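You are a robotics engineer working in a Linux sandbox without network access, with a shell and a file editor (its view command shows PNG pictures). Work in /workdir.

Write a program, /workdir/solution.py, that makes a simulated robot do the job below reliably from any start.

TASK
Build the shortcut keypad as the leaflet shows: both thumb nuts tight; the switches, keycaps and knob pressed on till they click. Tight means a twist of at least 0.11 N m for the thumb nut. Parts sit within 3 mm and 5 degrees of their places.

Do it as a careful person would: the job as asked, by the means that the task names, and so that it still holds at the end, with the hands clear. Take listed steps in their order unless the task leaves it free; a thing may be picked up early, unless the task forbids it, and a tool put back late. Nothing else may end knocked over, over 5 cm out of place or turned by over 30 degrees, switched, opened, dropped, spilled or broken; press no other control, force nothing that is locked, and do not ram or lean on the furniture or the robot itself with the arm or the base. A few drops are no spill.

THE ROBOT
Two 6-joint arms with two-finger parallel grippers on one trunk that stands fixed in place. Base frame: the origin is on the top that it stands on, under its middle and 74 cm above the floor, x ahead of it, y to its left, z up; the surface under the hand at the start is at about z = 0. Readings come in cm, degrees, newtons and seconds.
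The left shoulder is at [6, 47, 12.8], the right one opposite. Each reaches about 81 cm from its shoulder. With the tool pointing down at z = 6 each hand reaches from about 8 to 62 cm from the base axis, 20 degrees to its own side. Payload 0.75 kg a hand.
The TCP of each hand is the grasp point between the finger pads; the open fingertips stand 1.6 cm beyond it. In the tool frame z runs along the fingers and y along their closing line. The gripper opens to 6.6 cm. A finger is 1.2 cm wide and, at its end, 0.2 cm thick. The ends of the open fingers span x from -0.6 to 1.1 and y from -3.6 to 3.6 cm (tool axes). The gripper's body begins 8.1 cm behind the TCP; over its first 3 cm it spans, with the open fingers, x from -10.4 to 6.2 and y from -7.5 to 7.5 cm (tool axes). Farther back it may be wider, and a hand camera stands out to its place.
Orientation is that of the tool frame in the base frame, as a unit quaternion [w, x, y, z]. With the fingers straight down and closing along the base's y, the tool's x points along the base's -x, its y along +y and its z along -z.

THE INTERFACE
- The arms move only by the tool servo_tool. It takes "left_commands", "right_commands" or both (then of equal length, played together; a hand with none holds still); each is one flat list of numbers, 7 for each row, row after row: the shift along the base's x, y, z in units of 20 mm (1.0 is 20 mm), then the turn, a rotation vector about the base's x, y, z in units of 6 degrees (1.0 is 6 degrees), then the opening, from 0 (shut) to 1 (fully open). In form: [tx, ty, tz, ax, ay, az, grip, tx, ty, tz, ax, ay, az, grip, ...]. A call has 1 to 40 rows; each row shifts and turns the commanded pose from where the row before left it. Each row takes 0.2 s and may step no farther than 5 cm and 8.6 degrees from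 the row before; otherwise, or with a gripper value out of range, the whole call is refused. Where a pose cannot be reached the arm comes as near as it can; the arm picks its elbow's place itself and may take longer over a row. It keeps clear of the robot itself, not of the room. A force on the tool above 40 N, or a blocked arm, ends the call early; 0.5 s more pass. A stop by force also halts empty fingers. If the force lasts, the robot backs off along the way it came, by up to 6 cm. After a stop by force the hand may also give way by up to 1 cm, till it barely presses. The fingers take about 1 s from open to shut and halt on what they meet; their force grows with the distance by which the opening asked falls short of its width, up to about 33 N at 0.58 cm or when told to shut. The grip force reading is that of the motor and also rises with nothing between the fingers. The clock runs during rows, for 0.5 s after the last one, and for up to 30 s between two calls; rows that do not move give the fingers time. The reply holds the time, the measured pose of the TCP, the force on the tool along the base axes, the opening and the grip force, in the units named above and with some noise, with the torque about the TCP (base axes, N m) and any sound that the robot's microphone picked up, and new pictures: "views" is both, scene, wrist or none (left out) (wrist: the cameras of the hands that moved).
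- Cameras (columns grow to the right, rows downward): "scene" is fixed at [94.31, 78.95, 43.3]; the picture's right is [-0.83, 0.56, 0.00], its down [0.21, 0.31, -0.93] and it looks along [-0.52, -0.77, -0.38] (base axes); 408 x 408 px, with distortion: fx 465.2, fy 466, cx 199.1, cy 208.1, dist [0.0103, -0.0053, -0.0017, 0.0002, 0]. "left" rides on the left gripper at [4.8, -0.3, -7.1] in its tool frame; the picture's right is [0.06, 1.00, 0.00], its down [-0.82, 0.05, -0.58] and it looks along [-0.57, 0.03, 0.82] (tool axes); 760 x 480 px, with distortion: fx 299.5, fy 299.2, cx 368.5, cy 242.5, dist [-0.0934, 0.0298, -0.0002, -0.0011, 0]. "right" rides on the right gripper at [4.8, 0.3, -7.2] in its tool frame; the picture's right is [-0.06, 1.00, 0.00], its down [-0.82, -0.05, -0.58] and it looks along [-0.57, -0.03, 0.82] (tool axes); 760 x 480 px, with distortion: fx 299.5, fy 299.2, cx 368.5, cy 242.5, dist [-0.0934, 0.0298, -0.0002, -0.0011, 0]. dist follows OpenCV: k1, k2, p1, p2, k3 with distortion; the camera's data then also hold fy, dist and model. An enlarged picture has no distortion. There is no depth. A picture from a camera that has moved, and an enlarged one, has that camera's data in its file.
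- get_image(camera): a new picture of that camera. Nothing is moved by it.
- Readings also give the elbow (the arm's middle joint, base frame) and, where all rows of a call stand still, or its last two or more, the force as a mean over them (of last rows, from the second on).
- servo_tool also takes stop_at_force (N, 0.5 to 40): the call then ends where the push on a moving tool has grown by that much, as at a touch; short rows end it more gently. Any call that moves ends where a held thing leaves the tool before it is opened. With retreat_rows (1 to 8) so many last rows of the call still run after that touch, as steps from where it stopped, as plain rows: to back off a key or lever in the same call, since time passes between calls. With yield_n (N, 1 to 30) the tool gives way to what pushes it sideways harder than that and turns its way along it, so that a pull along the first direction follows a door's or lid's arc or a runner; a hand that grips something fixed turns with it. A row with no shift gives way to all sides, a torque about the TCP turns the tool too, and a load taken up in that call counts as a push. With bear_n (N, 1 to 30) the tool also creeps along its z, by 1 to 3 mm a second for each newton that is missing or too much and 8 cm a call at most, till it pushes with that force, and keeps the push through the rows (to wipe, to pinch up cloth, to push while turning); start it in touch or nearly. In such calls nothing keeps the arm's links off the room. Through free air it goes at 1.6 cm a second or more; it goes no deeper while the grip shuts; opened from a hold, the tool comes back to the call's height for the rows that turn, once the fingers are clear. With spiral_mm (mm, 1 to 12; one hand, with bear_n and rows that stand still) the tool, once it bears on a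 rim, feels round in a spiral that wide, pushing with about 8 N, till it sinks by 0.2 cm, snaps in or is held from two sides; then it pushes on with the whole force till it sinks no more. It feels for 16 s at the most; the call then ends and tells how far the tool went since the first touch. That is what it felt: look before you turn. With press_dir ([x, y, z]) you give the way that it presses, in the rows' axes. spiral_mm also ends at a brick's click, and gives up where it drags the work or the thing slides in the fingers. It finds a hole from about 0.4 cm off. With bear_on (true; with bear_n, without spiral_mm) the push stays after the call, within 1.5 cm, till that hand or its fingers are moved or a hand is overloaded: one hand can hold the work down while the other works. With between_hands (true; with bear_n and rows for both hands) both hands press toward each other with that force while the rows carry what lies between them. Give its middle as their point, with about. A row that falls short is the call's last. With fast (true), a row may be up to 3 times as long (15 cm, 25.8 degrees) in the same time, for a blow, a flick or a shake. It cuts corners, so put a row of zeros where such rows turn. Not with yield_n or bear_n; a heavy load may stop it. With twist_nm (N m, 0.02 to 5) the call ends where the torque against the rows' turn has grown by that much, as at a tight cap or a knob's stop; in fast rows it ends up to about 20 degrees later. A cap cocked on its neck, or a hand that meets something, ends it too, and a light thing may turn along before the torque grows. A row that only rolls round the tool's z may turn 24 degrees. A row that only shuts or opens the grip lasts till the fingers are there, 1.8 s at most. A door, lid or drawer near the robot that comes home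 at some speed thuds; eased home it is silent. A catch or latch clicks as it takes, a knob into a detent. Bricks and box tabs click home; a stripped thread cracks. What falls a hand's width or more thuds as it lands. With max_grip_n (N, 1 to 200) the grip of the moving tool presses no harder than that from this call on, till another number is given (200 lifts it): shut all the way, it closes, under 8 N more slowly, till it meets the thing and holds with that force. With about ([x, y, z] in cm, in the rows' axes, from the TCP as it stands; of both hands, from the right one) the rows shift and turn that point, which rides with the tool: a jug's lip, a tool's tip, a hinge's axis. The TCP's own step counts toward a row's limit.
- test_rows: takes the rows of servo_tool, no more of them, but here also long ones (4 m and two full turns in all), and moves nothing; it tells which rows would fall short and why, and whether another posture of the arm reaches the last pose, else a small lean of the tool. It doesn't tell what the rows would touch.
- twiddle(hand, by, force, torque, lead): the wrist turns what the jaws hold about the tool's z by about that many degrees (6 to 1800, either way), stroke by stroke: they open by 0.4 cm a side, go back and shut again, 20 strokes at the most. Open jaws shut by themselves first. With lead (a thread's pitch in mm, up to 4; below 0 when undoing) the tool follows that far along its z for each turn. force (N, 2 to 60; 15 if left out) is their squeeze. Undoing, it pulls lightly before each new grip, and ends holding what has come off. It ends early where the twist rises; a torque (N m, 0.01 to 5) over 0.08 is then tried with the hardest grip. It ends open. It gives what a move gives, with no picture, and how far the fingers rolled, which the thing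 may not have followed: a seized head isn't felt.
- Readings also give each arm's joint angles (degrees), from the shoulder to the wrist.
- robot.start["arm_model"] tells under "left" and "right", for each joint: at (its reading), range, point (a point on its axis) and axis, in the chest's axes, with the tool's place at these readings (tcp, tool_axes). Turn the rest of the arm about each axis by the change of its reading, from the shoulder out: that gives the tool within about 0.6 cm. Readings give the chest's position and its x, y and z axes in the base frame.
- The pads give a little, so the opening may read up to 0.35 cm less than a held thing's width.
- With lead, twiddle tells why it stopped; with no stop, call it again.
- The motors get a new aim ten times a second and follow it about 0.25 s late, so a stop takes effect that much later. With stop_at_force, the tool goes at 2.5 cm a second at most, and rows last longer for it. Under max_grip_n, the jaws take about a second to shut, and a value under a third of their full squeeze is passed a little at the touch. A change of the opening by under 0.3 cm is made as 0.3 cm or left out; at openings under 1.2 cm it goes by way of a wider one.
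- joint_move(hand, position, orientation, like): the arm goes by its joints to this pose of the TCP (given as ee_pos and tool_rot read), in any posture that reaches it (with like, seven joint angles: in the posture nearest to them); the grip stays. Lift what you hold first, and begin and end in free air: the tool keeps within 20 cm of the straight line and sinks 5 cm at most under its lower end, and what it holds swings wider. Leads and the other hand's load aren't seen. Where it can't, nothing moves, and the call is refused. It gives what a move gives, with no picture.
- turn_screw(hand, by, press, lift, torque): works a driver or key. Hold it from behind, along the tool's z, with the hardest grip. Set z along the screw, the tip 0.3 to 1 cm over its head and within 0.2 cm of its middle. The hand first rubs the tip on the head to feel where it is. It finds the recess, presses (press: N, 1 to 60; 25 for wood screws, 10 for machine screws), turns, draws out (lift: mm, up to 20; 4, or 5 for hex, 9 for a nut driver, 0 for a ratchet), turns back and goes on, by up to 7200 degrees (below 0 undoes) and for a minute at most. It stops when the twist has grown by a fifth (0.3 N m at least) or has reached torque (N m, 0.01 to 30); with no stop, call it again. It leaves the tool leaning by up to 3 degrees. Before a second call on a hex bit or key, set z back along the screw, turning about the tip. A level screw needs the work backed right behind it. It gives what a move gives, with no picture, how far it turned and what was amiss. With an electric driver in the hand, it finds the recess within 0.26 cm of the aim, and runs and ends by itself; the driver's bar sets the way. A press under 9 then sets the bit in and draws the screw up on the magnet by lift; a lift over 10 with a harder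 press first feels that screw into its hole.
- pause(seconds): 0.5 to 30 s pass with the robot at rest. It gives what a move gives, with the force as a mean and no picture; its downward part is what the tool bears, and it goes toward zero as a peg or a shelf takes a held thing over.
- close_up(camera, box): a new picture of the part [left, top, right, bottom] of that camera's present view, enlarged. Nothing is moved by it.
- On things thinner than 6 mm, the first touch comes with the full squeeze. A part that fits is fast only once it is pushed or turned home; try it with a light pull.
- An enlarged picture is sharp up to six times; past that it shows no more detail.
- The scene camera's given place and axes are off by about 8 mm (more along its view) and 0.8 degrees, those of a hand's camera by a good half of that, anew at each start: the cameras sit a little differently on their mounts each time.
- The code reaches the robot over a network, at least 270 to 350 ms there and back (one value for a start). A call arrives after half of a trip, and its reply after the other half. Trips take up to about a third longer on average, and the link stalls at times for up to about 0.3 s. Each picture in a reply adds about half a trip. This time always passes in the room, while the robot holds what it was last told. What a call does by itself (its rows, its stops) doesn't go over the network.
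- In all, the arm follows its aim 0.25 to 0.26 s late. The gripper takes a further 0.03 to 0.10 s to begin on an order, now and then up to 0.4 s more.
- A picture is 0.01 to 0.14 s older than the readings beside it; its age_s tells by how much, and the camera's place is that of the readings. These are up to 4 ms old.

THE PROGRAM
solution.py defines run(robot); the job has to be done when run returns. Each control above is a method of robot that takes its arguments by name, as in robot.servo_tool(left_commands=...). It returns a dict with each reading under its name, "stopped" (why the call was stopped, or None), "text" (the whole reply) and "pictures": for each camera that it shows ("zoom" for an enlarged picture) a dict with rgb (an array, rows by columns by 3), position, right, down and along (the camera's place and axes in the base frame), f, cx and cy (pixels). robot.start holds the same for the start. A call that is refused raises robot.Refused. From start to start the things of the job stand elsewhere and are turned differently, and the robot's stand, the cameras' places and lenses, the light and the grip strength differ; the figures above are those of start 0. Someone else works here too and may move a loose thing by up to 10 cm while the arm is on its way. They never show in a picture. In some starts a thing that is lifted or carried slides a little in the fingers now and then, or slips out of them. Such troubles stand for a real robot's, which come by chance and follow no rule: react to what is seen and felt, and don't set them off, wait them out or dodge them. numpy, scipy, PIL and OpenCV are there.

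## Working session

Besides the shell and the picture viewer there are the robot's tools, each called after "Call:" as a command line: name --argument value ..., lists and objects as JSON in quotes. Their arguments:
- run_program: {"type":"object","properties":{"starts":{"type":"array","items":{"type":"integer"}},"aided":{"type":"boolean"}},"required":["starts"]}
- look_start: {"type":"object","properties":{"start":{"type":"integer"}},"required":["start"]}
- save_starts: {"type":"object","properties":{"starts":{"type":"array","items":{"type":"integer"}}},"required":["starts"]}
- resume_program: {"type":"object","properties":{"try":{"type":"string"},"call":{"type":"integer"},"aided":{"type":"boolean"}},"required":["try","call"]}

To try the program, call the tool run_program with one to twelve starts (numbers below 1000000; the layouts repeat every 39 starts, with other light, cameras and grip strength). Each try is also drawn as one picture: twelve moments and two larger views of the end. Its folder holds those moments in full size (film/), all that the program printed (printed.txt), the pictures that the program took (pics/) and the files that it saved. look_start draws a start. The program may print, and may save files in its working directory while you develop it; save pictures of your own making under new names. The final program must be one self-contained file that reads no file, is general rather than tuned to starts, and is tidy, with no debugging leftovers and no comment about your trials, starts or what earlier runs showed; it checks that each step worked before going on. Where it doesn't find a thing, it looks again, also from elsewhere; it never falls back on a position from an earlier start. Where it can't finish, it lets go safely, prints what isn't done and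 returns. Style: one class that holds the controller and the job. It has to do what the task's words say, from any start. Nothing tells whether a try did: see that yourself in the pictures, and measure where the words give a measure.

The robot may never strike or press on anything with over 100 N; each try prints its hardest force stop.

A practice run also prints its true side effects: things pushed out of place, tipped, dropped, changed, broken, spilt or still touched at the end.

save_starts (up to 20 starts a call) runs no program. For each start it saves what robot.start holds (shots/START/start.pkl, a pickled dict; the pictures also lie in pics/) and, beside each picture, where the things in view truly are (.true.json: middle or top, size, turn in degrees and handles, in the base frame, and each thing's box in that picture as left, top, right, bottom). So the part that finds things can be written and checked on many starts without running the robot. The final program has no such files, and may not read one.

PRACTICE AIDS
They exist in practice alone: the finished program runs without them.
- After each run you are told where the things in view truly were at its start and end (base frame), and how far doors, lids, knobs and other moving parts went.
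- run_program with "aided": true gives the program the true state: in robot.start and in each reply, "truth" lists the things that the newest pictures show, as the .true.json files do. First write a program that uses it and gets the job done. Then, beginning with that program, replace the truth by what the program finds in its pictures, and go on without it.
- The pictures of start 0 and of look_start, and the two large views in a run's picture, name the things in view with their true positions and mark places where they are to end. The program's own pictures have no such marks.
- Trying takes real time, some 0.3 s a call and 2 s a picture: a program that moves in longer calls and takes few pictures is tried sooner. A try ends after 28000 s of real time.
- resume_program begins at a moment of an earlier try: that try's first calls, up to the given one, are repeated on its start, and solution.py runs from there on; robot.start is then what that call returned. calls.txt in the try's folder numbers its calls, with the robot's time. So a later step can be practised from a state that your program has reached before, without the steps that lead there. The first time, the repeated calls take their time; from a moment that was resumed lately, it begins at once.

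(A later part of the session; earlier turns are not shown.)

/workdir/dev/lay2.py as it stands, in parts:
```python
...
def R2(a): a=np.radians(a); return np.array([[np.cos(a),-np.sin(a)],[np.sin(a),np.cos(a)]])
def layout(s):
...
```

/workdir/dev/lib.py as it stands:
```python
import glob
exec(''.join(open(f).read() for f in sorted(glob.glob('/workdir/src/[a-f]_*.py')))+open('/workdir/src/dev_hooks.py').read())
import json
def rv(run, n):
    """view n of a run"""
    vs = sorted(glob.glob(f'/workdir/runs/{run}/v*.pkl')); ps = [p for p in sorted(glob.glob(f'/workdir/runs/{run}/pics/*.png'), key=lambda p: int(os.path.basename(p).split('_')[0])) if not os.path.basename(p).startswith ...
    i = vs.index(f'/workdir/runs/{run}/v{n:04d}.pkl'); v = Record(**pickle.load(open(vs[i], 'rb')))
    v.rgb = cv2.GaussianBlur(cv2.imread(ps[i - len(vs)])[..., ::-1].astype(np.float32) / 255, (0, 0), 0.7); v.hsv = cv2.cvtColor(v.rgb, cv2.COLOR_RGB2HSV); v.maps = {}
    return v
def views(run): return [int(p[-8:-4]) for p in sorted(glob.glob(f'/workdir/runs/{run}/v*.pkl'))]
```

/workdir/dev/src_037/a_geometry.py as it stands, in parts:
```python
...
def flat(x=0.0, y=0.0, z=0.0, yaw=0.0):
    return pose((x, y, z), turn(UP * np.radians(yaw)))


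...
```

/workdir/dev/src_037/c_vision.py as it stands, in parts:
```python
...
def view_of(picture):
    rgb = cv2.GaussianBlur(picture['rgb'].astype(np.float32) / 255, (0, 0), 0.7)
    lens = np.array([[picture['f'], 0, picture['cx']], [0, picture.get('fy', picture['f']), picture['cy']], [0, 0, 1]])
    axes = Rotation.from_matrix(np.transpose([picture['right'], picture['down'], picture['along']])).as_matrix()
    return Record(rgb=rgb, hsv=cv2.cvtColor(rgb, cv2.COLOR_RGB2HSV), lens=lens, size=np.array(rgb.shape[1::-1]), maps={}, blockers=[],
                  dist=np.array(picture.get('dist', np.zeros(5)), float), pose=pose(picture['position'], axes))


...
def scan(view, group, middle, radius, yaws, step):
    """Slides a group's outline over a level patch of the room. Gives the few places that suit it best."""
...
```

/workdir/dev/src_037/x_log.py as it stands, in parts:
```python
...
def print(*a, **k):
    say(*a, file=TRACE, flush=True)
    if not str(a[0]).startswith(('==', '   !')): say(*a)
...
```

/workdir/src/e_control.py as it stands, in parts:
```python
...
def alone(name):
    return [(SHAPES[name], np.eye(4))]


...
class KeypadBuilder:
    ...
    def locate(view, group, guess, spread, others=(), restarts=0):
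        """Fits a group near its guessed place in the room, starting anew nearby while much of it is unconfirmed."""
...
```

View /workdir/dev/m.png

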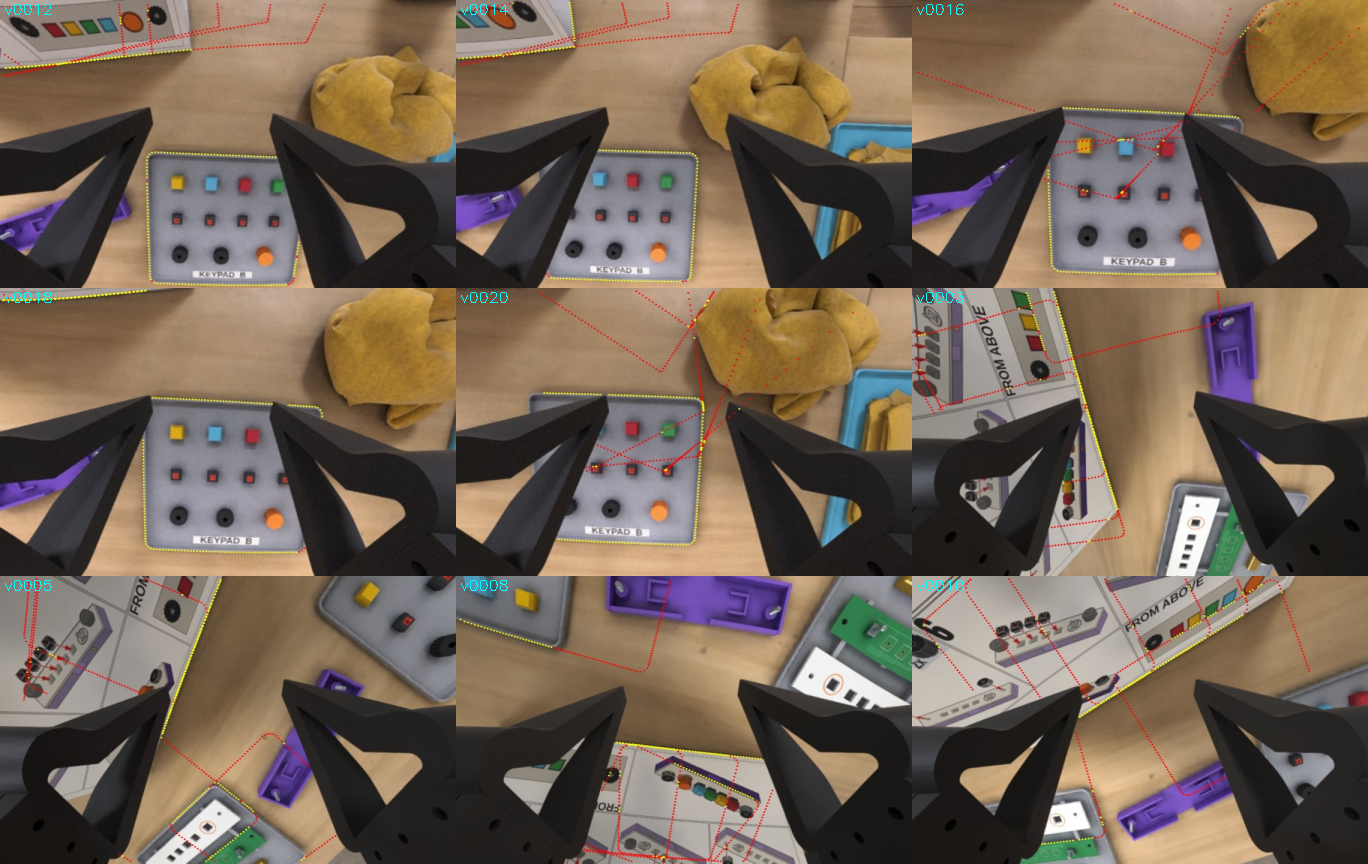

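```bash
cd /workdir/dev; sed -n 1,25p lay2.py | cut -c1-220; ls ../runs/038_start50/pics | head -8; cat > t75.py <<'EOF'
from lib import *
from lay2 import layout
import sys
def pic(p):
    d=json.load(open(p[:-4]+'.json')); d['rgb']=cv2.imread(p)[...,::-1].copy(); return d
seen=set(); E=[]
for p in sorted(glob.glob('/workdir/runs/03*/pics/000_scene.png'))+sorted(glob.glob('/workdir/shots/*/pics/*scene.png')):
    s=int(p.split('/')[3].split('start')[-1])
    if s in seen or s%2!=int(sys.argv[1]): continue
    seen.add(s); L=layout(s%39); v=view_of(pic(p)); o=[]
    for name,key,mid in (('tray','A',(49,-27,0)),('tray','B',(51,26,0)),('case','case',(50,0,0))):
        sp=scan(v,alone(name),mid,15,np.arange(54,127,6),1.0)
        o.append(norm(sp[0][:2,3]-L[key][:2]) if sp else 99)
    E.append(o)
    if max(o)>5: print(s,np.round(o,1),flush=True)
print(len(E),np.median(E,0))
for key in ('A','B','case'):
    X=np.array([layout(n)[key] for n in range(39)]); print(key,X.min(0),X.max(0))
print('mid',np.abs(np.array([(layout(n)['A'][:2]+layout(n)['B'][:2])/2-layout(n)['case'][:2] for n in range(39)])).max(0))
EOF
(OMP_NUM_THREADS=1 python3 t75.py 0 > /tmp/a.txt 2>&1 &); OMP_NUM_THREADS=1 python3 t75.py 1; sleep 8; cat /tmp/a.txt
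```

```text
from truth import truth
import numpy as np, cv2
def R2(a): a=np.radians(a); return np.array([[np.cos(a),-np.sin(a)],[np.sin(a),np.cos(a)]])
def layout(s):
    T=truth(s);L={}
    g=lambda n:np.array(T[n][0])
    L['case']=g('keypad case')
    p=g('switch plate');L['A']=np.r_[p[:2]-R2(p[2])@[0,6.38],p[2]]
    for n,o in (('volume knob',(6.5,-5.25)),('red keycap',(2.5,6.54)),('yellow keycap',(-7.5,6.54))):
        if n in T: k=g(n);L['B']=np.r_[k[:2]-R2(k[2])@o,k[2]];break
    L['leaf']=g('leaflet');L['T']=T
    return L
def box(c,l,w): return np.array([(l/2,w/2),(-l/2,w/2),(-l/2,-w/2),(l/2,-w/2)])@R2(c[2]).T+c[:2]
def px(p): p=np.array(p,float);return np.stack([(55-p[...,1])*2.6,(70-p[...,0])*2.6],-1).round().astype(np.int32)
def drawlay(L,s):
    im=np.full((170,286,3),255,np.uint8)
    for y in(47,-47): cv2.circle(im,tuple(map(int,px((6,y)))),int(57*2.6),(200,200,0))
    for n,l,w,c in(('case',20.4,5.4,(200,0,200)),('A',24,22,(90,90,90)),('B',24,22,(90,90,90)),('leaf',42,19.3,(0,150,0))): cv2.polylines(im,[px(box(L[n],l,w))],True,c)
    for n,v in L['T'].items():
        if n not in('leaflet','keypad case'):
            for p in v: cv2.circle(im,tuple(map(int,px(p[:2]))),2,(0,0,255) if 'nut' in n else (0,0,0),-1)
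    cv2.putText(im,str(s),(2,160),0,.5,(0,0,0));cv2.rectangle(im,(0,0),(285,169),(0,0,0))
    return im
if __name__=='__main__':
    ims=[drawlay(layout(s),s) for s in range(40)]
000_left.json
000_left.png
000_right.json
000_right.png
000_scene.json
000_scene.png
004_right.json
004_right.png
35 [7.3 3.8 5.1]
25 [7.1 3.2 4.8]
79 [11.7  4.5  5.9]
38 [2.12 1.63 1.67]
A [ 44.45 -36.07  60.  ] [ 53.53 -18.79 116.  ]
B [47.52 18.38 77.  ] [ 54.18  34.21 102.  ]
case [43.8 -8.9 62. ] [ 52.4   8.6 116. ]
mid [4.6  3.15]
2 [5.3 1.9 3. ]
10 [7.4 3.5 4.8]
22 [7.6 3.5 3.8]
50 [13.  20.5  2.5]
60 [5.3 3.  5.4]
40 [2.06 1.6  1.73]
A [ 44.45 -36.07  60.  ] [ 53.53 -18.79 116.  ]
B [47.52 18.38 77.  ] [ 54.18  34.21 102.  ]
case [43.8 -8.9 62. ] [ 52.4   8.6 116. ]
mid [4.6  3.15]
```

```bash
cd /workdir/dev; cat > t76.py <<'EOF'
from lib import *
from lay2 import layout,R2
import sys,re
K=KeypadBuilder
jobs=[]
for p in sorted(glob.glob('/workdir/runs/03[1-9]_*/trace.txt')):
    run=p.split('/')[3]; ns=sorted({int(l.split()[0]) for l in open(p) if '. fit leaflet' in l})
    jobs+=[(run,n) for n in ns]
for run,n in jobs[int(sys.argv[1])::2]:
    try: v=rv(run,n)
    except Exception as e: print(run,n,'skip'); continue
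    lf=layout(int(run.split('start')[1])%39)['leaf']; true=lf[:2]+R2(lf[2])@[21,-9.65]
    t0=time.time(); x,y=v.reading[:2,3]
    spots=scan(v,alone('leaflet'),(x-7,y,0),16,np.arange(60,121,5),1.0)
    cands=spots[:5]+[s@flat(a) for s in spots[:2] for a in (-4.5,-3,-1.5,1.5,3,4.5)]
    F=[K.locate(v,alone('leaflet'),s,(1,1,.1,.7,.7,3),restarts=10 if i<5 else 0) for i,s in enumerate(cands)]
    o=''
    for G in (F[:5],F):
        if not G: continue
        f=max(G,key=lambda f:f.share**2*f.count)
        o+=' | err %4.1f sh %.2f n %3d dbt %.2f'%(norm(f.place[:2,3]-true),f.share,f.count,max(f.doubt[:2]) if f.count else 9)
    print(run[2:],n,true.round(),o,'%.0fs'%(time.time()-t0),flush=True)
EOF
(OMP_NUM_THREADS=1 python3 t76.py 0 > /tmp/a.txt 2>&1 &); OMP_NUM_THREADS=1 python3 t76.py 1 > /tmp/b.txt 2>&1; sleep 10; cat /tmp/a.txt /tmp/b.txt | wc -l; cat /tmp/a.txt /tmp/b.txt | python3 -c "
import sys,re
for l in sorted(sys.stdin):
    m=re.findall(r'err +(\S+) sh (\S+) n +(\d+)',l)
    if len(m)<2 or any(float(e)>1.2 or float(s)<.85 or int(n)<80 for e,s,n in m): print(l.strip().replace('_start','/'))"
```

```text
88
1/16 12 [38.  9.]  | err  0.7 sh 1.00 n  70 dbt 0.06 | err  0.7 sh 1.00 n  70 dbt 0.06 1s
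1/2 12 [28. 12.]  | err  0.2 sh 0.99 n  77 dbt 0.05 | err  0.2 sh 0.99 n  77 dbt 0.05 1s
1/20 12 [33. 13.]  | err  0.3 sh 0.97 n  63 dbt 0.04 | err  0.3 sh 0.97 n  63 dbt 0.04 1s
1/7 12 [27. 13.]  | err  0.4 sh 0.99 n  77 dbt 0.05 | err  0.4 sh 0.99 n  77 dbt 0.05 1s
1/8 12 [27. 14.]  | err  0.4 sh 0.97 n  69 dbt 0.05 | err  0.4 sh 0.97 n  69 dbt 0.05 1s
2/11 12 [29. 17.]  | err  0.6 sh 1.00 n  63 dbt 0.05 | err  0.6 sh 1.00 n  63 dbt 0.05 1s
2/16 12 [38.  9.]  | err  0.7 sh 1.00 n  71 dbt 0.06 | err  0.7 sh 1.00 n  71 dbt 0.06 1s
2/21 12 [27. 12.]  | err  0.2 sh 0.97 n  69 dbt 0.05 | err  0.2 sh 0.97 n  69 dbt 0.05 1s
2/7 12 [27. 13.]  | err  0.4 sh 0.97 n  76 dbt 0.05 | err  0.4 sh 0.97 n  76 dbt 0.05 1s
2/9 12 [26. 13.]  | err  3.5 sh 0.75 n  48 dbt 0.11 | err  0.6 sh 0.97 n  68 dbt 0.05 1s
2/9 14 [26. 13.]  | err  0.2 sh 0.98 n  50 dbt 0.06 | err  0.2 sh 0.98 n  50 dbt 0.06 1s
2/9 16 [26. 13.]  | err  0.3 sh 0.99 n  72 dbt 0.04 | err  0.3 sh 0.99 n  72 dbt 0.04 1s
3/22 12 [25. 14.]  | err  1.1 sh 0.86 n  63 dbt 0.09 | err  1.1 sh 0.86 n  63 dbt 0.09 1s
3/23 12 [26. 15.]  | err  0.6 sh 0.99 n  78 dbt 0.05 | err  0.6 sh 0.99 n  78 dbt 0.05 1s
3/26 12 [29. 13.]  | err  0.1 sh 0.98 n  79 dbt 0.04 | err  0.1 sh 0.99 n  80 dbt 0.04 1s
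3/30 12 [27. 13.]  | err  1.1 sh 1.00 n  72 dbt 0.05 | err  1.1 sh 1.00 n  72 dbt 0.05 1s
4/61 12 [25. 14.]  | err  1.2 sh 1.00 n  75 dbt 0.05 | err  1.2 sh 1.00 n  75 dbt 0.05 1s
5/75 12 [25. 15.]  | err  3.9 sh 0.72 n  59 dbt 1.00 | err  3.9 sh 0.72 n  59 dbt 1.00 1s
6/35 12 [26. 17.]  | err  0.2 sh 1.00 n  68 dbt 0.05 | err  0.2 sh 1.00 n  68 dbt 0.05 1s
6/36 12 [25. 15.]  | err  0.5 sh 1.00 n  67 dbt 0.21 | err  0.5 sh 1.00 n  67 dbt 0.21 1s
6/86 12 [27. 14.]  | err  0.4 sh 1.00 n  75 dbt 0.05 | err  0.4 sh 1.00 n  75 dbt 0.05 1s
6/99 12 [27. 12.]  | err  3.6 sh 0.72 n  44 dbt 1.00 | err  3.6 sh 0.72 n  44 dbt 1.00 1s
6/99 14 [27. 12.]  | err  0.3 sh 1.00 n  46 dbt 0.07 | err  0.3 sh 1.00 n  46 dbt 0.07 1s
6/99 16 [27. 12.]  | err  0.2 sh 0.99 n  67 dbt 0.05 | err  0.2 sh 0.99 n  67 dbt 0.05 1s
7/41 12 [28. 12.]  | err  0.3 sh 0.97 n  74 dbt 0.05 | err  0.3 sh 0.97 n  74 dbt 0.05 1s
7/45 12 [32. 11.]  | err  0.2 sh 0.99 n  77 dbt 0.04 | err  0.2 sh 0.99 n  77 dbt 0.04 1s
7/46 12 [27. 13.]  | err  0.4 sh 1.00 n  79 dbt 0.05 | err  0.4 sh 1.00 n  79 dbt 0.05 1s
7/55 12 [38.  9.]  | err  3.2 sh 0.69 n  52 dbt 0.09 | err  3.2 sh 0.69 n  52 dbt 0.09 1s
7/55 14 [38.  9.]  | err 22.3 sh 0.15 n  14 dbt 0.13 | err 22.3 sh 0.15 n  14 dbt 0.13 1s
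7/55 16 [38.  9.]  | err  0.9 sh 0.82 n  32 dbt 0.16 | err  0.9 sh 0.82 n  32 dbt 0.16 1s
8/47 12 [27. 14.]  | err  0.4 sh 1.00 n  77 dbt 0.05 | err  0.4 sh 1.00 n  77 dbt 0.05 1s
8/48 12 [26. 13.]  | err  6.1 sh 0.68 n  54 dbt 1.00 | err  0.6 sh 0.99 n  69 dbt 0.05 1s
8/48 14 [26. 13.]  | err  0.3 sh 0.96 n  49 dbt 0.06 | err  0.3 sh 0.96 n  49 dbt 0.06 1s
8/48 16 [26. 13.]  | err 17.4 sh 0.08 n   4 dbt 0.95 | err 25.7 sh 0.13 n  11 dbt 0.72 1s
8/48 18 [26. 13.]  | err 21.3 sh 0.11 n   9 dbt 0.22 | err  6.8 sh 0.18 n   4 dbt 1.00 0s
8/48 20 [26. 13.]  | err 24.7 sh 0.13 n  11 dbt 0.18 | err 24.7 sh 0.13 n  11 dbt 0.18 1s
8/60 12 [27. 12.]  | err  0.2 sh 0.99 n  69 dbt 0.05 | err  0.2 sh 0.99 n  69 dbt 0.05 1s
8/62 12 [26. 15.]  | err  0.5 sh 1.00 n  74 dbt 0.05 | err  0.5 sh 1.00 n  74 dbt 0.05 1s
8/94 12 [38.  9.]  | err  0.6 sh 0.99 n  72 dbt 0.06 | err  0.6 sh 0.99 n  72 dbt 0.06 1s
```

```bash
cd /workdir; cat src/e_control.py
```

```text
# ---------------------------------------------------------------- the controller and the job

PLAY = np.radians([0.17, 0.95, 0.35, 0.17, 0.2, 0.17])
SCATTER = np.r_[[0.04] * 3, np.radians([0.2] * 3)]
SETBACKS = (LookupError, RuntimeError, ValueError)
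LAYING, KEYING = 0, 3  # stages of the work; the two between them are the nuts
LONG_TILTS, SMALL_TILTS = (15, 25), (0, 12, 25)
SWING = (38, 32, 22, 12, 2, -8, -18, -28, -38)
SWINGS = {0: SWING, 180: SWING[::-1]}  # by the hand's facing: the tilts that turn a part back
CARRY_HEIGHT, LOOKOUT_HEIGHT = 6.0, 15.0
THREAD_START, NUT_PITCH, FREE_RUN = 2.93, 0.1, 1850
SEAT_TWIST, SNUG_TWIST = 0.13, 0.23  # N m as read, with the wrist's own friction
PROBES = [(0, 0), *circle(0.26, 0, sides=6)[[0, 3, 1, 4, 2, 5], :2], *circle(0.5, 0, sides=8)[[0, 3, 6, 1, 4, 7, 2, 5], :2]]
NUDGES = np.vstack([np.outer((KEY_PITCH, -KEY_PITCH), np.eye(6)[0]),
                    np.random.default_rng(0).normal(size=(22, 6)) * (0.5, 0.3, 0.5, 0.03, 0.04, 0.02)])


def part_spec(title, width, pinch, seat, hover, probe=None, blocked=None, top=None, rest=TRAY_FLOOR, period=90, long=False, rests=()):
    """How a part is handled.

    The fingers close on width, with their tips at pinch over its underside. Its underside waits at hover over the
    bench, is lowered to probe, stays above blocked if it has missed, and ends at seat. A part that clicks is
    pressed at top. It lies at rest on its tray, and looks the same again when turned by period (0 if round).
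    A small part that has fallen may lie tipped by one of the angles in rests.
    """
    return Record(**locals())


PARTS = dict(
    case=part_spec('case', 5.38, 0.7, 0, 0, rest=0, period=360, long=True),
    weight=part_spec('brass weight', 1.6, 0.45, 0.42, 1.3, period=180, long=True),
    board=part_spec('board', 4.26, -0.5, 1.6, 3.6, 2.55, 2.88, rest=1.32, period=360, long=True),
    plate=part_spec('switch plate', 5.39, -0.4, 1.8, 3.6, 2.55, 2.88, rest=1.2, period=360, long=True),
    nut=part_spec('thumb nut', 2.44, 0.42, PLATE_TOP, 3.6, 2.6, 3.08, period=0, rests=(90, 180)),
    switch=part_spec('key switch', 1.56, 0.55, 1.82, 2.65, 1.8, 2.23, top=1.5, rests=(49, 90, 145)),
    knob=part_spec('knob', 2.38, 0.35, 2.6, 3.8, 3.0, 3.28, top=1.7, period=0, rests=(90, 180)),
    **{colour: part_spec(f'{colour} keycap', 1.77, 0.25, 2.98, 3.7, 2.85, 3.23, top=1.17, rests=(90, 113, 180)) for colour in KEYS})
TIPPED = {(name, angle): Record(**{**vars(part), 'period': part.period if angle == 180 else 360})
          for name, part in PARTS.items() for angle in part.rests}
PARTS.update(TIPPED)
SHAPES.update({(name, angle): tipped(FALLEN_SHAPES[name], angle) for name, angle in TIPPED})
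STEPS = [('weight', 0, 0), ('board', 0, 0), ('plate', 0, 0), *(('nut', x, y) for x, y in STUDS),
         *(('switch', x, 0) for x in KEYS.values()), *((colour, x, 0) for colour, x in KEYS.items()), ('knob', DIAL, 0)]


def alone(name):
    return [(SHAPES[name], np.eye(4))]


def ways_to_lie(name, place, step):
    """(name, place) for a small part upright and tipped, turned in steps of so many degrees."""
    keys = [name, *((name, angle) for angle in PARTS[name].rests)]
    return [(key, place @ flat(yaw=yaw)) for key in keys for yaw in range(0, PARTS[key].period or 1, step)]


def is_part(view, name, found):
    """Whether a fit shows this part and no shadow. A switch and a nut are both dark, but only the switch has a red middle."""
    if found.share < 0.6 or found.count < (45 if PARTS[name].long else 10):
        return False
    samples = found.samples
    inside, outside = (painted(view, samples, (samples.at + gap * samples.normal)[:, None]) for gap in (-2.5, 3))
    kind = name[0] if name in TIPPED else name
    if kind in ('switch', 'nut'):
        red = lookup(paint_map(view, 'red'), project(view, carry(found.pose, oblong(0.4, 0.4, 1.3)))[None]).mean() > 0.3
        return np.median((inside - outside)[~samples.crease]) > 0.5 and (kind == 'switch' if red else name != 'switch')
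    return name == 'plate' or inside.mean() > 0.55


def shows_underside(view, name, place):
    """Whether a flat-lying part has an edge round the middle of its upper face: a socket, or the nut's boss."""
    radii = np.arange(0.5, 0.95, 0.02) if name == 'nut' else np.arange(0.06, 0.56, 0.02)
    spokes = np.stack([circle(2 * radius, corners(SHAPES[name])[:, 2].max()) for radius in radii], 1)
    pixels = project(view, carry(inv(view.pose) @ place, spokes.reshape(-1, 3))).reshape(len(spokes), -1, 2)
    shade = np.log(lookup(cv2.GaussianBlur(view.rgb.mean(2), (0, 0), 1.5), pixels) + 0.02)
    return np.percentile(np.abs(shade[:, 3:] - shade[:, :-3]).max(1), 75) > 0.12


def shows_case(found):
    return found.count > 25 and found.share > (0.45 if found.count > 70 else 0.55)


class KeypadBuilder:
    def __init__(self, robot):
        self.robot, self.reply = robot, robot.start
        self.arms = {name: self.new_arm(name) for name in ('left', 'right')}
        self.left, self.right = self.arms.values()
        self.leaflet = flat(34, 21, 0, 90)  # a cautious stand-in till the leaflet has been seen
        self.case, self.case_lost, self.stage = None, False, None
        self.stray, self.stray_seen, self.clicked = None, False, False
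        self.mounted, self.started, self.probes, self.shunned = [], {}, None, []
        self.upset, self.vacant, self.mirages = set(), [], []

    # ------------------------------------------------------------ readings

    def new_arm(self, name):
        shoulder = np.add(self.reply['chest position'], self.reply['arm_model'][name]['point'][1])
        arm = Record(name=name, shoulder=shoulder, side=np.sign(shoulder[1]), grip=1.0, twist=np.zeros(3), lift=0.0,
                     seen_from=None, load=None, tray=None, parked=False,
                     play=np.r_[PLAY, np.zeros(6)], doubt=np.diag(np.r_[PLAY / 3, np.radians([0.1] * 6), [0] * 6] ** 2))
        self.forget_aim(arm, 0.2)
        view = view_of(self.reply['pictures'][name])
        arm.camera = Record(lens=view.lens, dist=view.dist, size=view.size)
        arm.eye = self.find_fingers(view, inv(view.pose) @ self.read(arm), self.opening(arm))
        return arm

    def call(self, control, **arguments):
        try:
            reply = getattr(self.robot, control)(**arguments)
        except self.robot.Refused as refusal:
            for arm in self.arms.values():
                self.forget_aim(arm)
            raise RuntimeError(f'a call was refused ({refusal})') from refusal
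        self.clicked |= any(sound in str(reply.get('heard')) for sound in ('snap', 'click'))
        self.reply = {**self.reply, **reply}
        return self.reply

    def read(self, arm):
        w, x, y, z = self.reply[arm.name + '_tool_rot']
        return pose(self.reply[arm.name + '_ee_pos'], Rotation.from_quat([x, y, z, w]).as_matrix())

    def opening(self, arm):
        return self.reply[arm.name + '_opening']

    @staticmethod
    def heading(arm, frame):
        x, y, _ = frame[:3, 3] - arm.shoulder
        return np.degrees(np.arctan2(y, x))

    def corrected(self, arm, frame, sense=1):
        """Where the tool truly is at a reading (or, with sense -1, what is read at a true pose)."""
        twist = flat(yaw=self.heading(arm, frame))[:3, :3] @ arm.twist
        return pose(frame[:3, 3] + sense * arm.lift * UP, turn(sense * twist) @ frame[:3, :3])

    def tool(self, arm):
        return self.corrected(arm, self.read(arm))

    # ------------------------------------------------------------ moving

    def forget_aim(self, arm, shift=0.6):
        """The commanded pose is only known to lie near the reading; the next moves tell where."""
        arm.aim = self.read(arm)
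        arm.doubt[12:], arm.doubt[:, 12:] = 0, 0
        arm.doubt[12:, 12:] = np.diag(np.r_[[shift] * 3, np.radians([1.0] * 3)] ** 2)

    def waypoints(self, arm, start, goal, pace):
        """Poses along the straight line, easing in and out, rolling the way that the wrist allows."""
        ends = []
        for frame in (start, goal):
            tilt = righting(-frame[:3, 2])
            heading = self.heading(arm, frame)
            ends.append(np.r_[frame[:3, 3], tilt, heading + wrap(yaw_of(turn(tilt) @ frame[:3, :3] @ DOWN) - heading)])
        change = ends[1] - ends[0]
        angle = np.hypot(np.degrees(norm(change[3:6])), change[6])
        count = int(max(norm(change[:3]) / pace, angle / 7, 2 * norm(change[:3]) ** 0.5 - 1.5)) + 1
        speed = np.minimum(np.minimum(np.arange(1, count + 3), np.arange(count + 2, 0, -1)) ** 1.5, 4)
        states = ends[0] + (np.cumsum(speed) / speed.sum())[:, None] * change
        return [pose(state[:3], turn(-state[3:6]) @ facing(state[6])) for state in states]

    def send(self, arm, aims):
        """Plays a list of commanded poses, splitting steps that are too long."""
        rows = []
        for aim in aims:
            shift, twist = aim[:3, 3] - arm.aim[:3, 3], np.degrees(turn_of(aim[:3, :3] @ arm.aim[:3, :3].T))
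            count = int(max(norm(shift) / 4.9, norm(twist) / 8.5)) + 1
            rows += [[*(shift / 2 / count), *(twist / 6 / count), arm.grip]] * count
            arm.aim = aim
        for first in range(0, len(rows), 40):
            if self.play_rows(arm, rows[first:first + 40]):
                self.forget_aim(arm)
                raise RuntimeError(f"the {arm.name} hand was stopped ({self.reply['stopped']})")
            if arm.load and not self.is_holding(arm):
                self.forget_aim(arm)
                raise RuntimeError(f'the {PARTS[arm.load.name].title} slipped out of the fingers')

    def play_rows(self, arm, rows, **options):
        arm.parked = False
        return self.call('servo_tool', **{arm.name + '_commands': np.ravel(rows).tolist()}, **options)['stopped']

    def is_holding(self, arm):
        return abs(self.opening(arm) - PARTS[arm.load.name].width + 0.1) < 0.42

    def move(self, arm, *goals, pace=2.5, touching=False):
        """Moves the tool through these true poses, leading each joint by the play that its friction causes."""
        start = self.read(arm)
        first = joints = joints_for(arm.shoulder, start)
        sense, aims = np.zeros(6), []
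        for goal in goals:
            goal = self.corrected(arm, goal, -1)
            for waypoint in self.waypoints(arm, start, goal, pace):
                wanted = joints_for(arm.shoulder, waypoint)
                sense = np.where(np.abs(wanted - joints) > 2e-5, np.sign(wanted - joints), sense)
                joints = wanted
                aims.append(chain(arm.shoulder, joints + sense * arm.play[:6] - arm.play[6:])[0])
            start = goal
        eased = aims[-1] if touching else chain(arm.shoulder, joints - arm.play[6:])[0]
        self.send(arm, aims + aims[-1:] * 2 + [eased])
        miss = between(start, self.read(arm))
        if touching:
            return
        if norm(miss[:3]) > 3 or norm(miss[3:]) > 0.12:
            self.forget_aim(arm)
        else:
            self.learn_play(arm, first, sense, aims[-1])

    def relax(self, arm):
        """Aims the arm at where it stands, so that it stays there when it lets go of what it was pushing."""
        self.send(arm, [chain(arm.shoulder, joints_for(arm.shoulder, self.read(arm)) - arm.play[6:])[0]] * 2)

    def travel(self, arm, goal, height):
        """Moves to a pose, crossing with the fingertips at least so high."""
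        start = self.tool(arm)
        ends = [raised(frame, max(height - carry(frame, UP * FINGERTIP)[2], 0)) for frame in (start, goal)]
        if norm((goal - start)[:2, 3]) < 1 and norm(between(start, goal)[3:]) < 0.1:
            ends = []
        self.move(arm, *(frame for frame, end in zip(ends, (start, goal)) if frame[2, 3] > end[2, 3] + 0.3), goal)

    def roll(self, arm, angle, step, lead=0.0, **options):
        """Turns the tool about its own axis, clockwise from above, sinking by lead for each turn. Gives the angle made."""
        count, axis, wrist = int(np.ceil(abs(angle) / step)), arm.aim[:3, 2], arm.name + '_joint angles'
        before = self.reply[wrist][-1]
        row = [*(axis * lead * angle / 720 / count), *(axis * angle / 6 / count), arm.grip]
        stopped = self.play_rows(arm, [row] * count, **options)
        made = arm.side * (before - self.reply[wrist][-1])
        arm.aim = arm.aim @ flat(0, 0, lead * angle / 360, angle)
        if stopped:
            self.forget_aim(arm, 0.3)
        return made

    def learn_play(self, arm, before, sense, aim):
        """A Kalman filter on each joint's play and droop, and on the error of the commanded pose as reckoned."""
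        tool = self.read(arm)
        joints = joints_for(arm.shoulder, tool)
        travel = np.degrees(norm((joints - before)[1:5]))
        drift = np.radians([0.003, 0.015, 0.008, 0.003, 0.003, 0.003, 0.008, 0.025, 0.02, 0.02, 0.02, 0.015])
        arm.doubt[:12, :12] += np.diag(drift ** 2) * (1 + travel)
        per_pose = inv(chain(arm.shoulder, joints)[1])
        moved = (sense != 0) & ((np.abs(joints - before) > np.radians(0.08)) | (PLAY < np.radians(0.25)))
        slopes = np.c_[-np.diag(sense), np.eye(6), per_pose[:, :3], per_pose[:, 3:] @ tool[:3, :3]][moved]
        surprise = (joints - joints_for(arm.shoulder, aim))[moved] - slopes[:, :12] @ arm.play
        noise = (per_pose * SCATTER ** 2 @ per_pose.T + np.eye(6) * np.radians(0.07) ** 2)[np.ix_(moved, moved)]
        gain = arm.doubt @ slopes.T @ inv(slopes @ arm.doubt @ slopes.T + noise)
        change = gain @ surprise
        arm.doubt -= gain @ slopes @ arm.doubt
        arm.play += change[:12]
        arm.play[:6] = np.clip(arm.play[:6], PLAY / 3, PLAY * 2)
        arm.aim = pose(arm.aim[:3, 3] + change[12:15], arm.aim[:3, :3] @ turn(change[15:]))

    def settle(self, arm, goal, tolerance=0.1, tries=6, span=1.0, height=0.15):
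        """Moves till the readings put the tool, and what reaches span from it, at the goal.

        The arm scatters by about half a millimetre, so a fine tolerance is met by trying again, ever more leniently.
        """
        for attempt in range(tries + 1):
            tool = self.tool(arm)
            miss = goal[:3, :3].T @ (carry(tool, UP * FINGERTIP) - carry(goal, UP * FINGERTIP))
            twist = turn_of(tool[:3, :3] @ goal[:3, :3].T)
            shift = goal[:3, :3] @ miss
            worst = max(np.hypot(norm(shift[:2]), 1.5 * span * twist[2]) / tolerance, abs(shift[2]) / height, norm(twist) / 0.02)
            if worst < 1 + (attempt / tries) ** 2:
                return True
            if attempt < tries:
                kept = twist * (1, 1, 0) * min(1, 0.007 / (norm(twist[:2]) + 1e-9)) * (norm(shift) < 1.5)
                self.move(arm, pose(goal[:3, 3], turn(kept) @ goal[:3, :3]), pace=1.5)
        return False

    def set_opening(self, arm, width):
        arm.grip = float(np.clip(width / FULL_OPENING, 0, 1))
        self.send(arm, [arm.aim] * 2)

    def park(self, arm):
        if not arm.parked:
            self.travel(arm, pinching((42, 36 * arm.side, LOOKOUT_HEIGHT), 0), LOOKOUT_HEIGHT - 2)
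            arm.parked = True

    def make_way_for(self, arm):
        self.park(self.left if arm is self.right else self.right)

    def spare(self, arm, tools):
        return leeway(arm.shoulder, self.leaflet, tools)

    # ------------------------------------------------------------ seeing

    @staticmethod
    def find_fingers(view, guess, opening):
        """The tool's pose in its camera's frame, from the fingers' outlines."""
        spread, fingers, fits = np.array([0.5, 0.5, 0.7, 0.4, 0.4, 0.4]), jaws(np.eye(4), opening), []
        for farther in np.arange(-3, 4) * 0.06:
            start = pose(guess[:3, 3] * (1 + farther), guess[:3, :3])
            rough = fit(view, fingers, start, spread, search=36, reaches=(16, 12, 8, 5), prior=guess)
            fits.append(fit(view, fingers, rough.pose, spread, reaches=(5, 3, 2), prior=guess))
        return max(fits, key=lambda found: found.share).pose

    def look(self, arm, around=None, width=None):
        """A picture from a hand's camera, enlarged to a field so many cm wide around a point if one is given."""
        if around is None:
            view = view_of(self.call('get_image', camera=arm.name)['pictures'][arm.name])
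        else:
            whole, size = arm.camera, arm.camera.size
            point = carry(arm.eye @ inv(self.tool(arm)), [around])
            half = size / 2 * np.clip(width * whole.lens[0, 0] / point[0, 2] / size[0], 0.2, 0.9)
            middle = np.clip(project(whole, point)[0], half, size - half)
            box = [int(value) for value in (*(middle - half), *(middle + half))]
            view = view_of(self.call('close_up', camera=arm.name, box=box)['pictures']['zoom'])
        view.arm, view.reading = arm, self.read(arm)
        view.blockers = jaws(arm.eye, self.opening(arm))
        view.pose = self.corrected(arm, view.reading) @ inv(arm.eye)
        return view

    def level(self, view, group, guess, slack=1.0, others=()):
        """Fits a large thing that lies flat, and corrects the hand's tilt and height by it."""
        arm = view.arm
        doubt = 3.0
        if arm.seen_from is not None:
            change = between(arm.seen_from, view.reading)
            tilted = np.degrees(norm(arm.seen_from[:3, 2] - view.reading[:3, 2]))
            doubt = min(doubt, 0.3 + 0.03 * norm(change[:3]) + 0.05 * tilted + 0.3 * abs(change[5]))
        found = self.locate(view, group, guess, np.array([slack, slack, 0.25 * doubt, doubt, doubt, 4 * slack]), others, 24)
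        found.levelled = found.share > 0.55 and found.count > 40
        if found.levelled and lean_of(found.place) > 1 + 2 * doubt:
            found.levelled, arm.seen_from = False, None  # the thing itself may be tilted; the next picture decides
        if found.levelled:
            tool = self.corrected(arm, view.reading)
            twist = turn(righting(found.place[:3, 2])) @ tool[:3, :3] @ view.reading[:3, :3].T
            arm.twist = flat(yaw=-self.heading(arm, tool))[:3, :3] @ turn_of(twist)
            arm.lift += guess[2, 3] - (self.corrected(arm, view.reading) @ inv(arm.eye) @ found.pose)[2, 3]
            arm.seen_from = view.reading
            view.pose = self.corrected(arm, view.reading) @ inv(arm.eye)
            found.place = view.pose @ found.pose
        return found

    @staticmethod
    def locate(view, group, guess, spread, others=(), restarts=0):
        """Fits a group near its guessed place in the room, starting anew nearby while much of it is unconfirmed."""
        to_camera = inv(view.pose)
        start = to_camera @ guess
        search = np.clip(2 * max(spread[:3]) * view.lens[0, 0] / norm(start[:3, 3]), 6, 120)
        reaches = [reach for reach in (30, 20, 12, 8) if reach < 0.7 * search] + [5, 3, 2.5, 2]
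        others = view.blockers + [(shape, to_camera @ place) for shape, place in others]
        found = fit(view, group, start, np.array(spread), others, search, reaches)
        for nudge in NUDGES[:restarts]:
            if 0.3 < found.share < 0.92:
                wider = np.maximum(spread, (1, 1, 0.5, 2, 2, 4))
                other = fit(view, group, stepped(found.pose, nudge), wider, others, 0, (8, 5, 3, 2.5, 2), start)
                found = other if other.count > 1.04 * found.count and other.share > found.share else found
        found.place = view.pose @ found.pose
        return found
```

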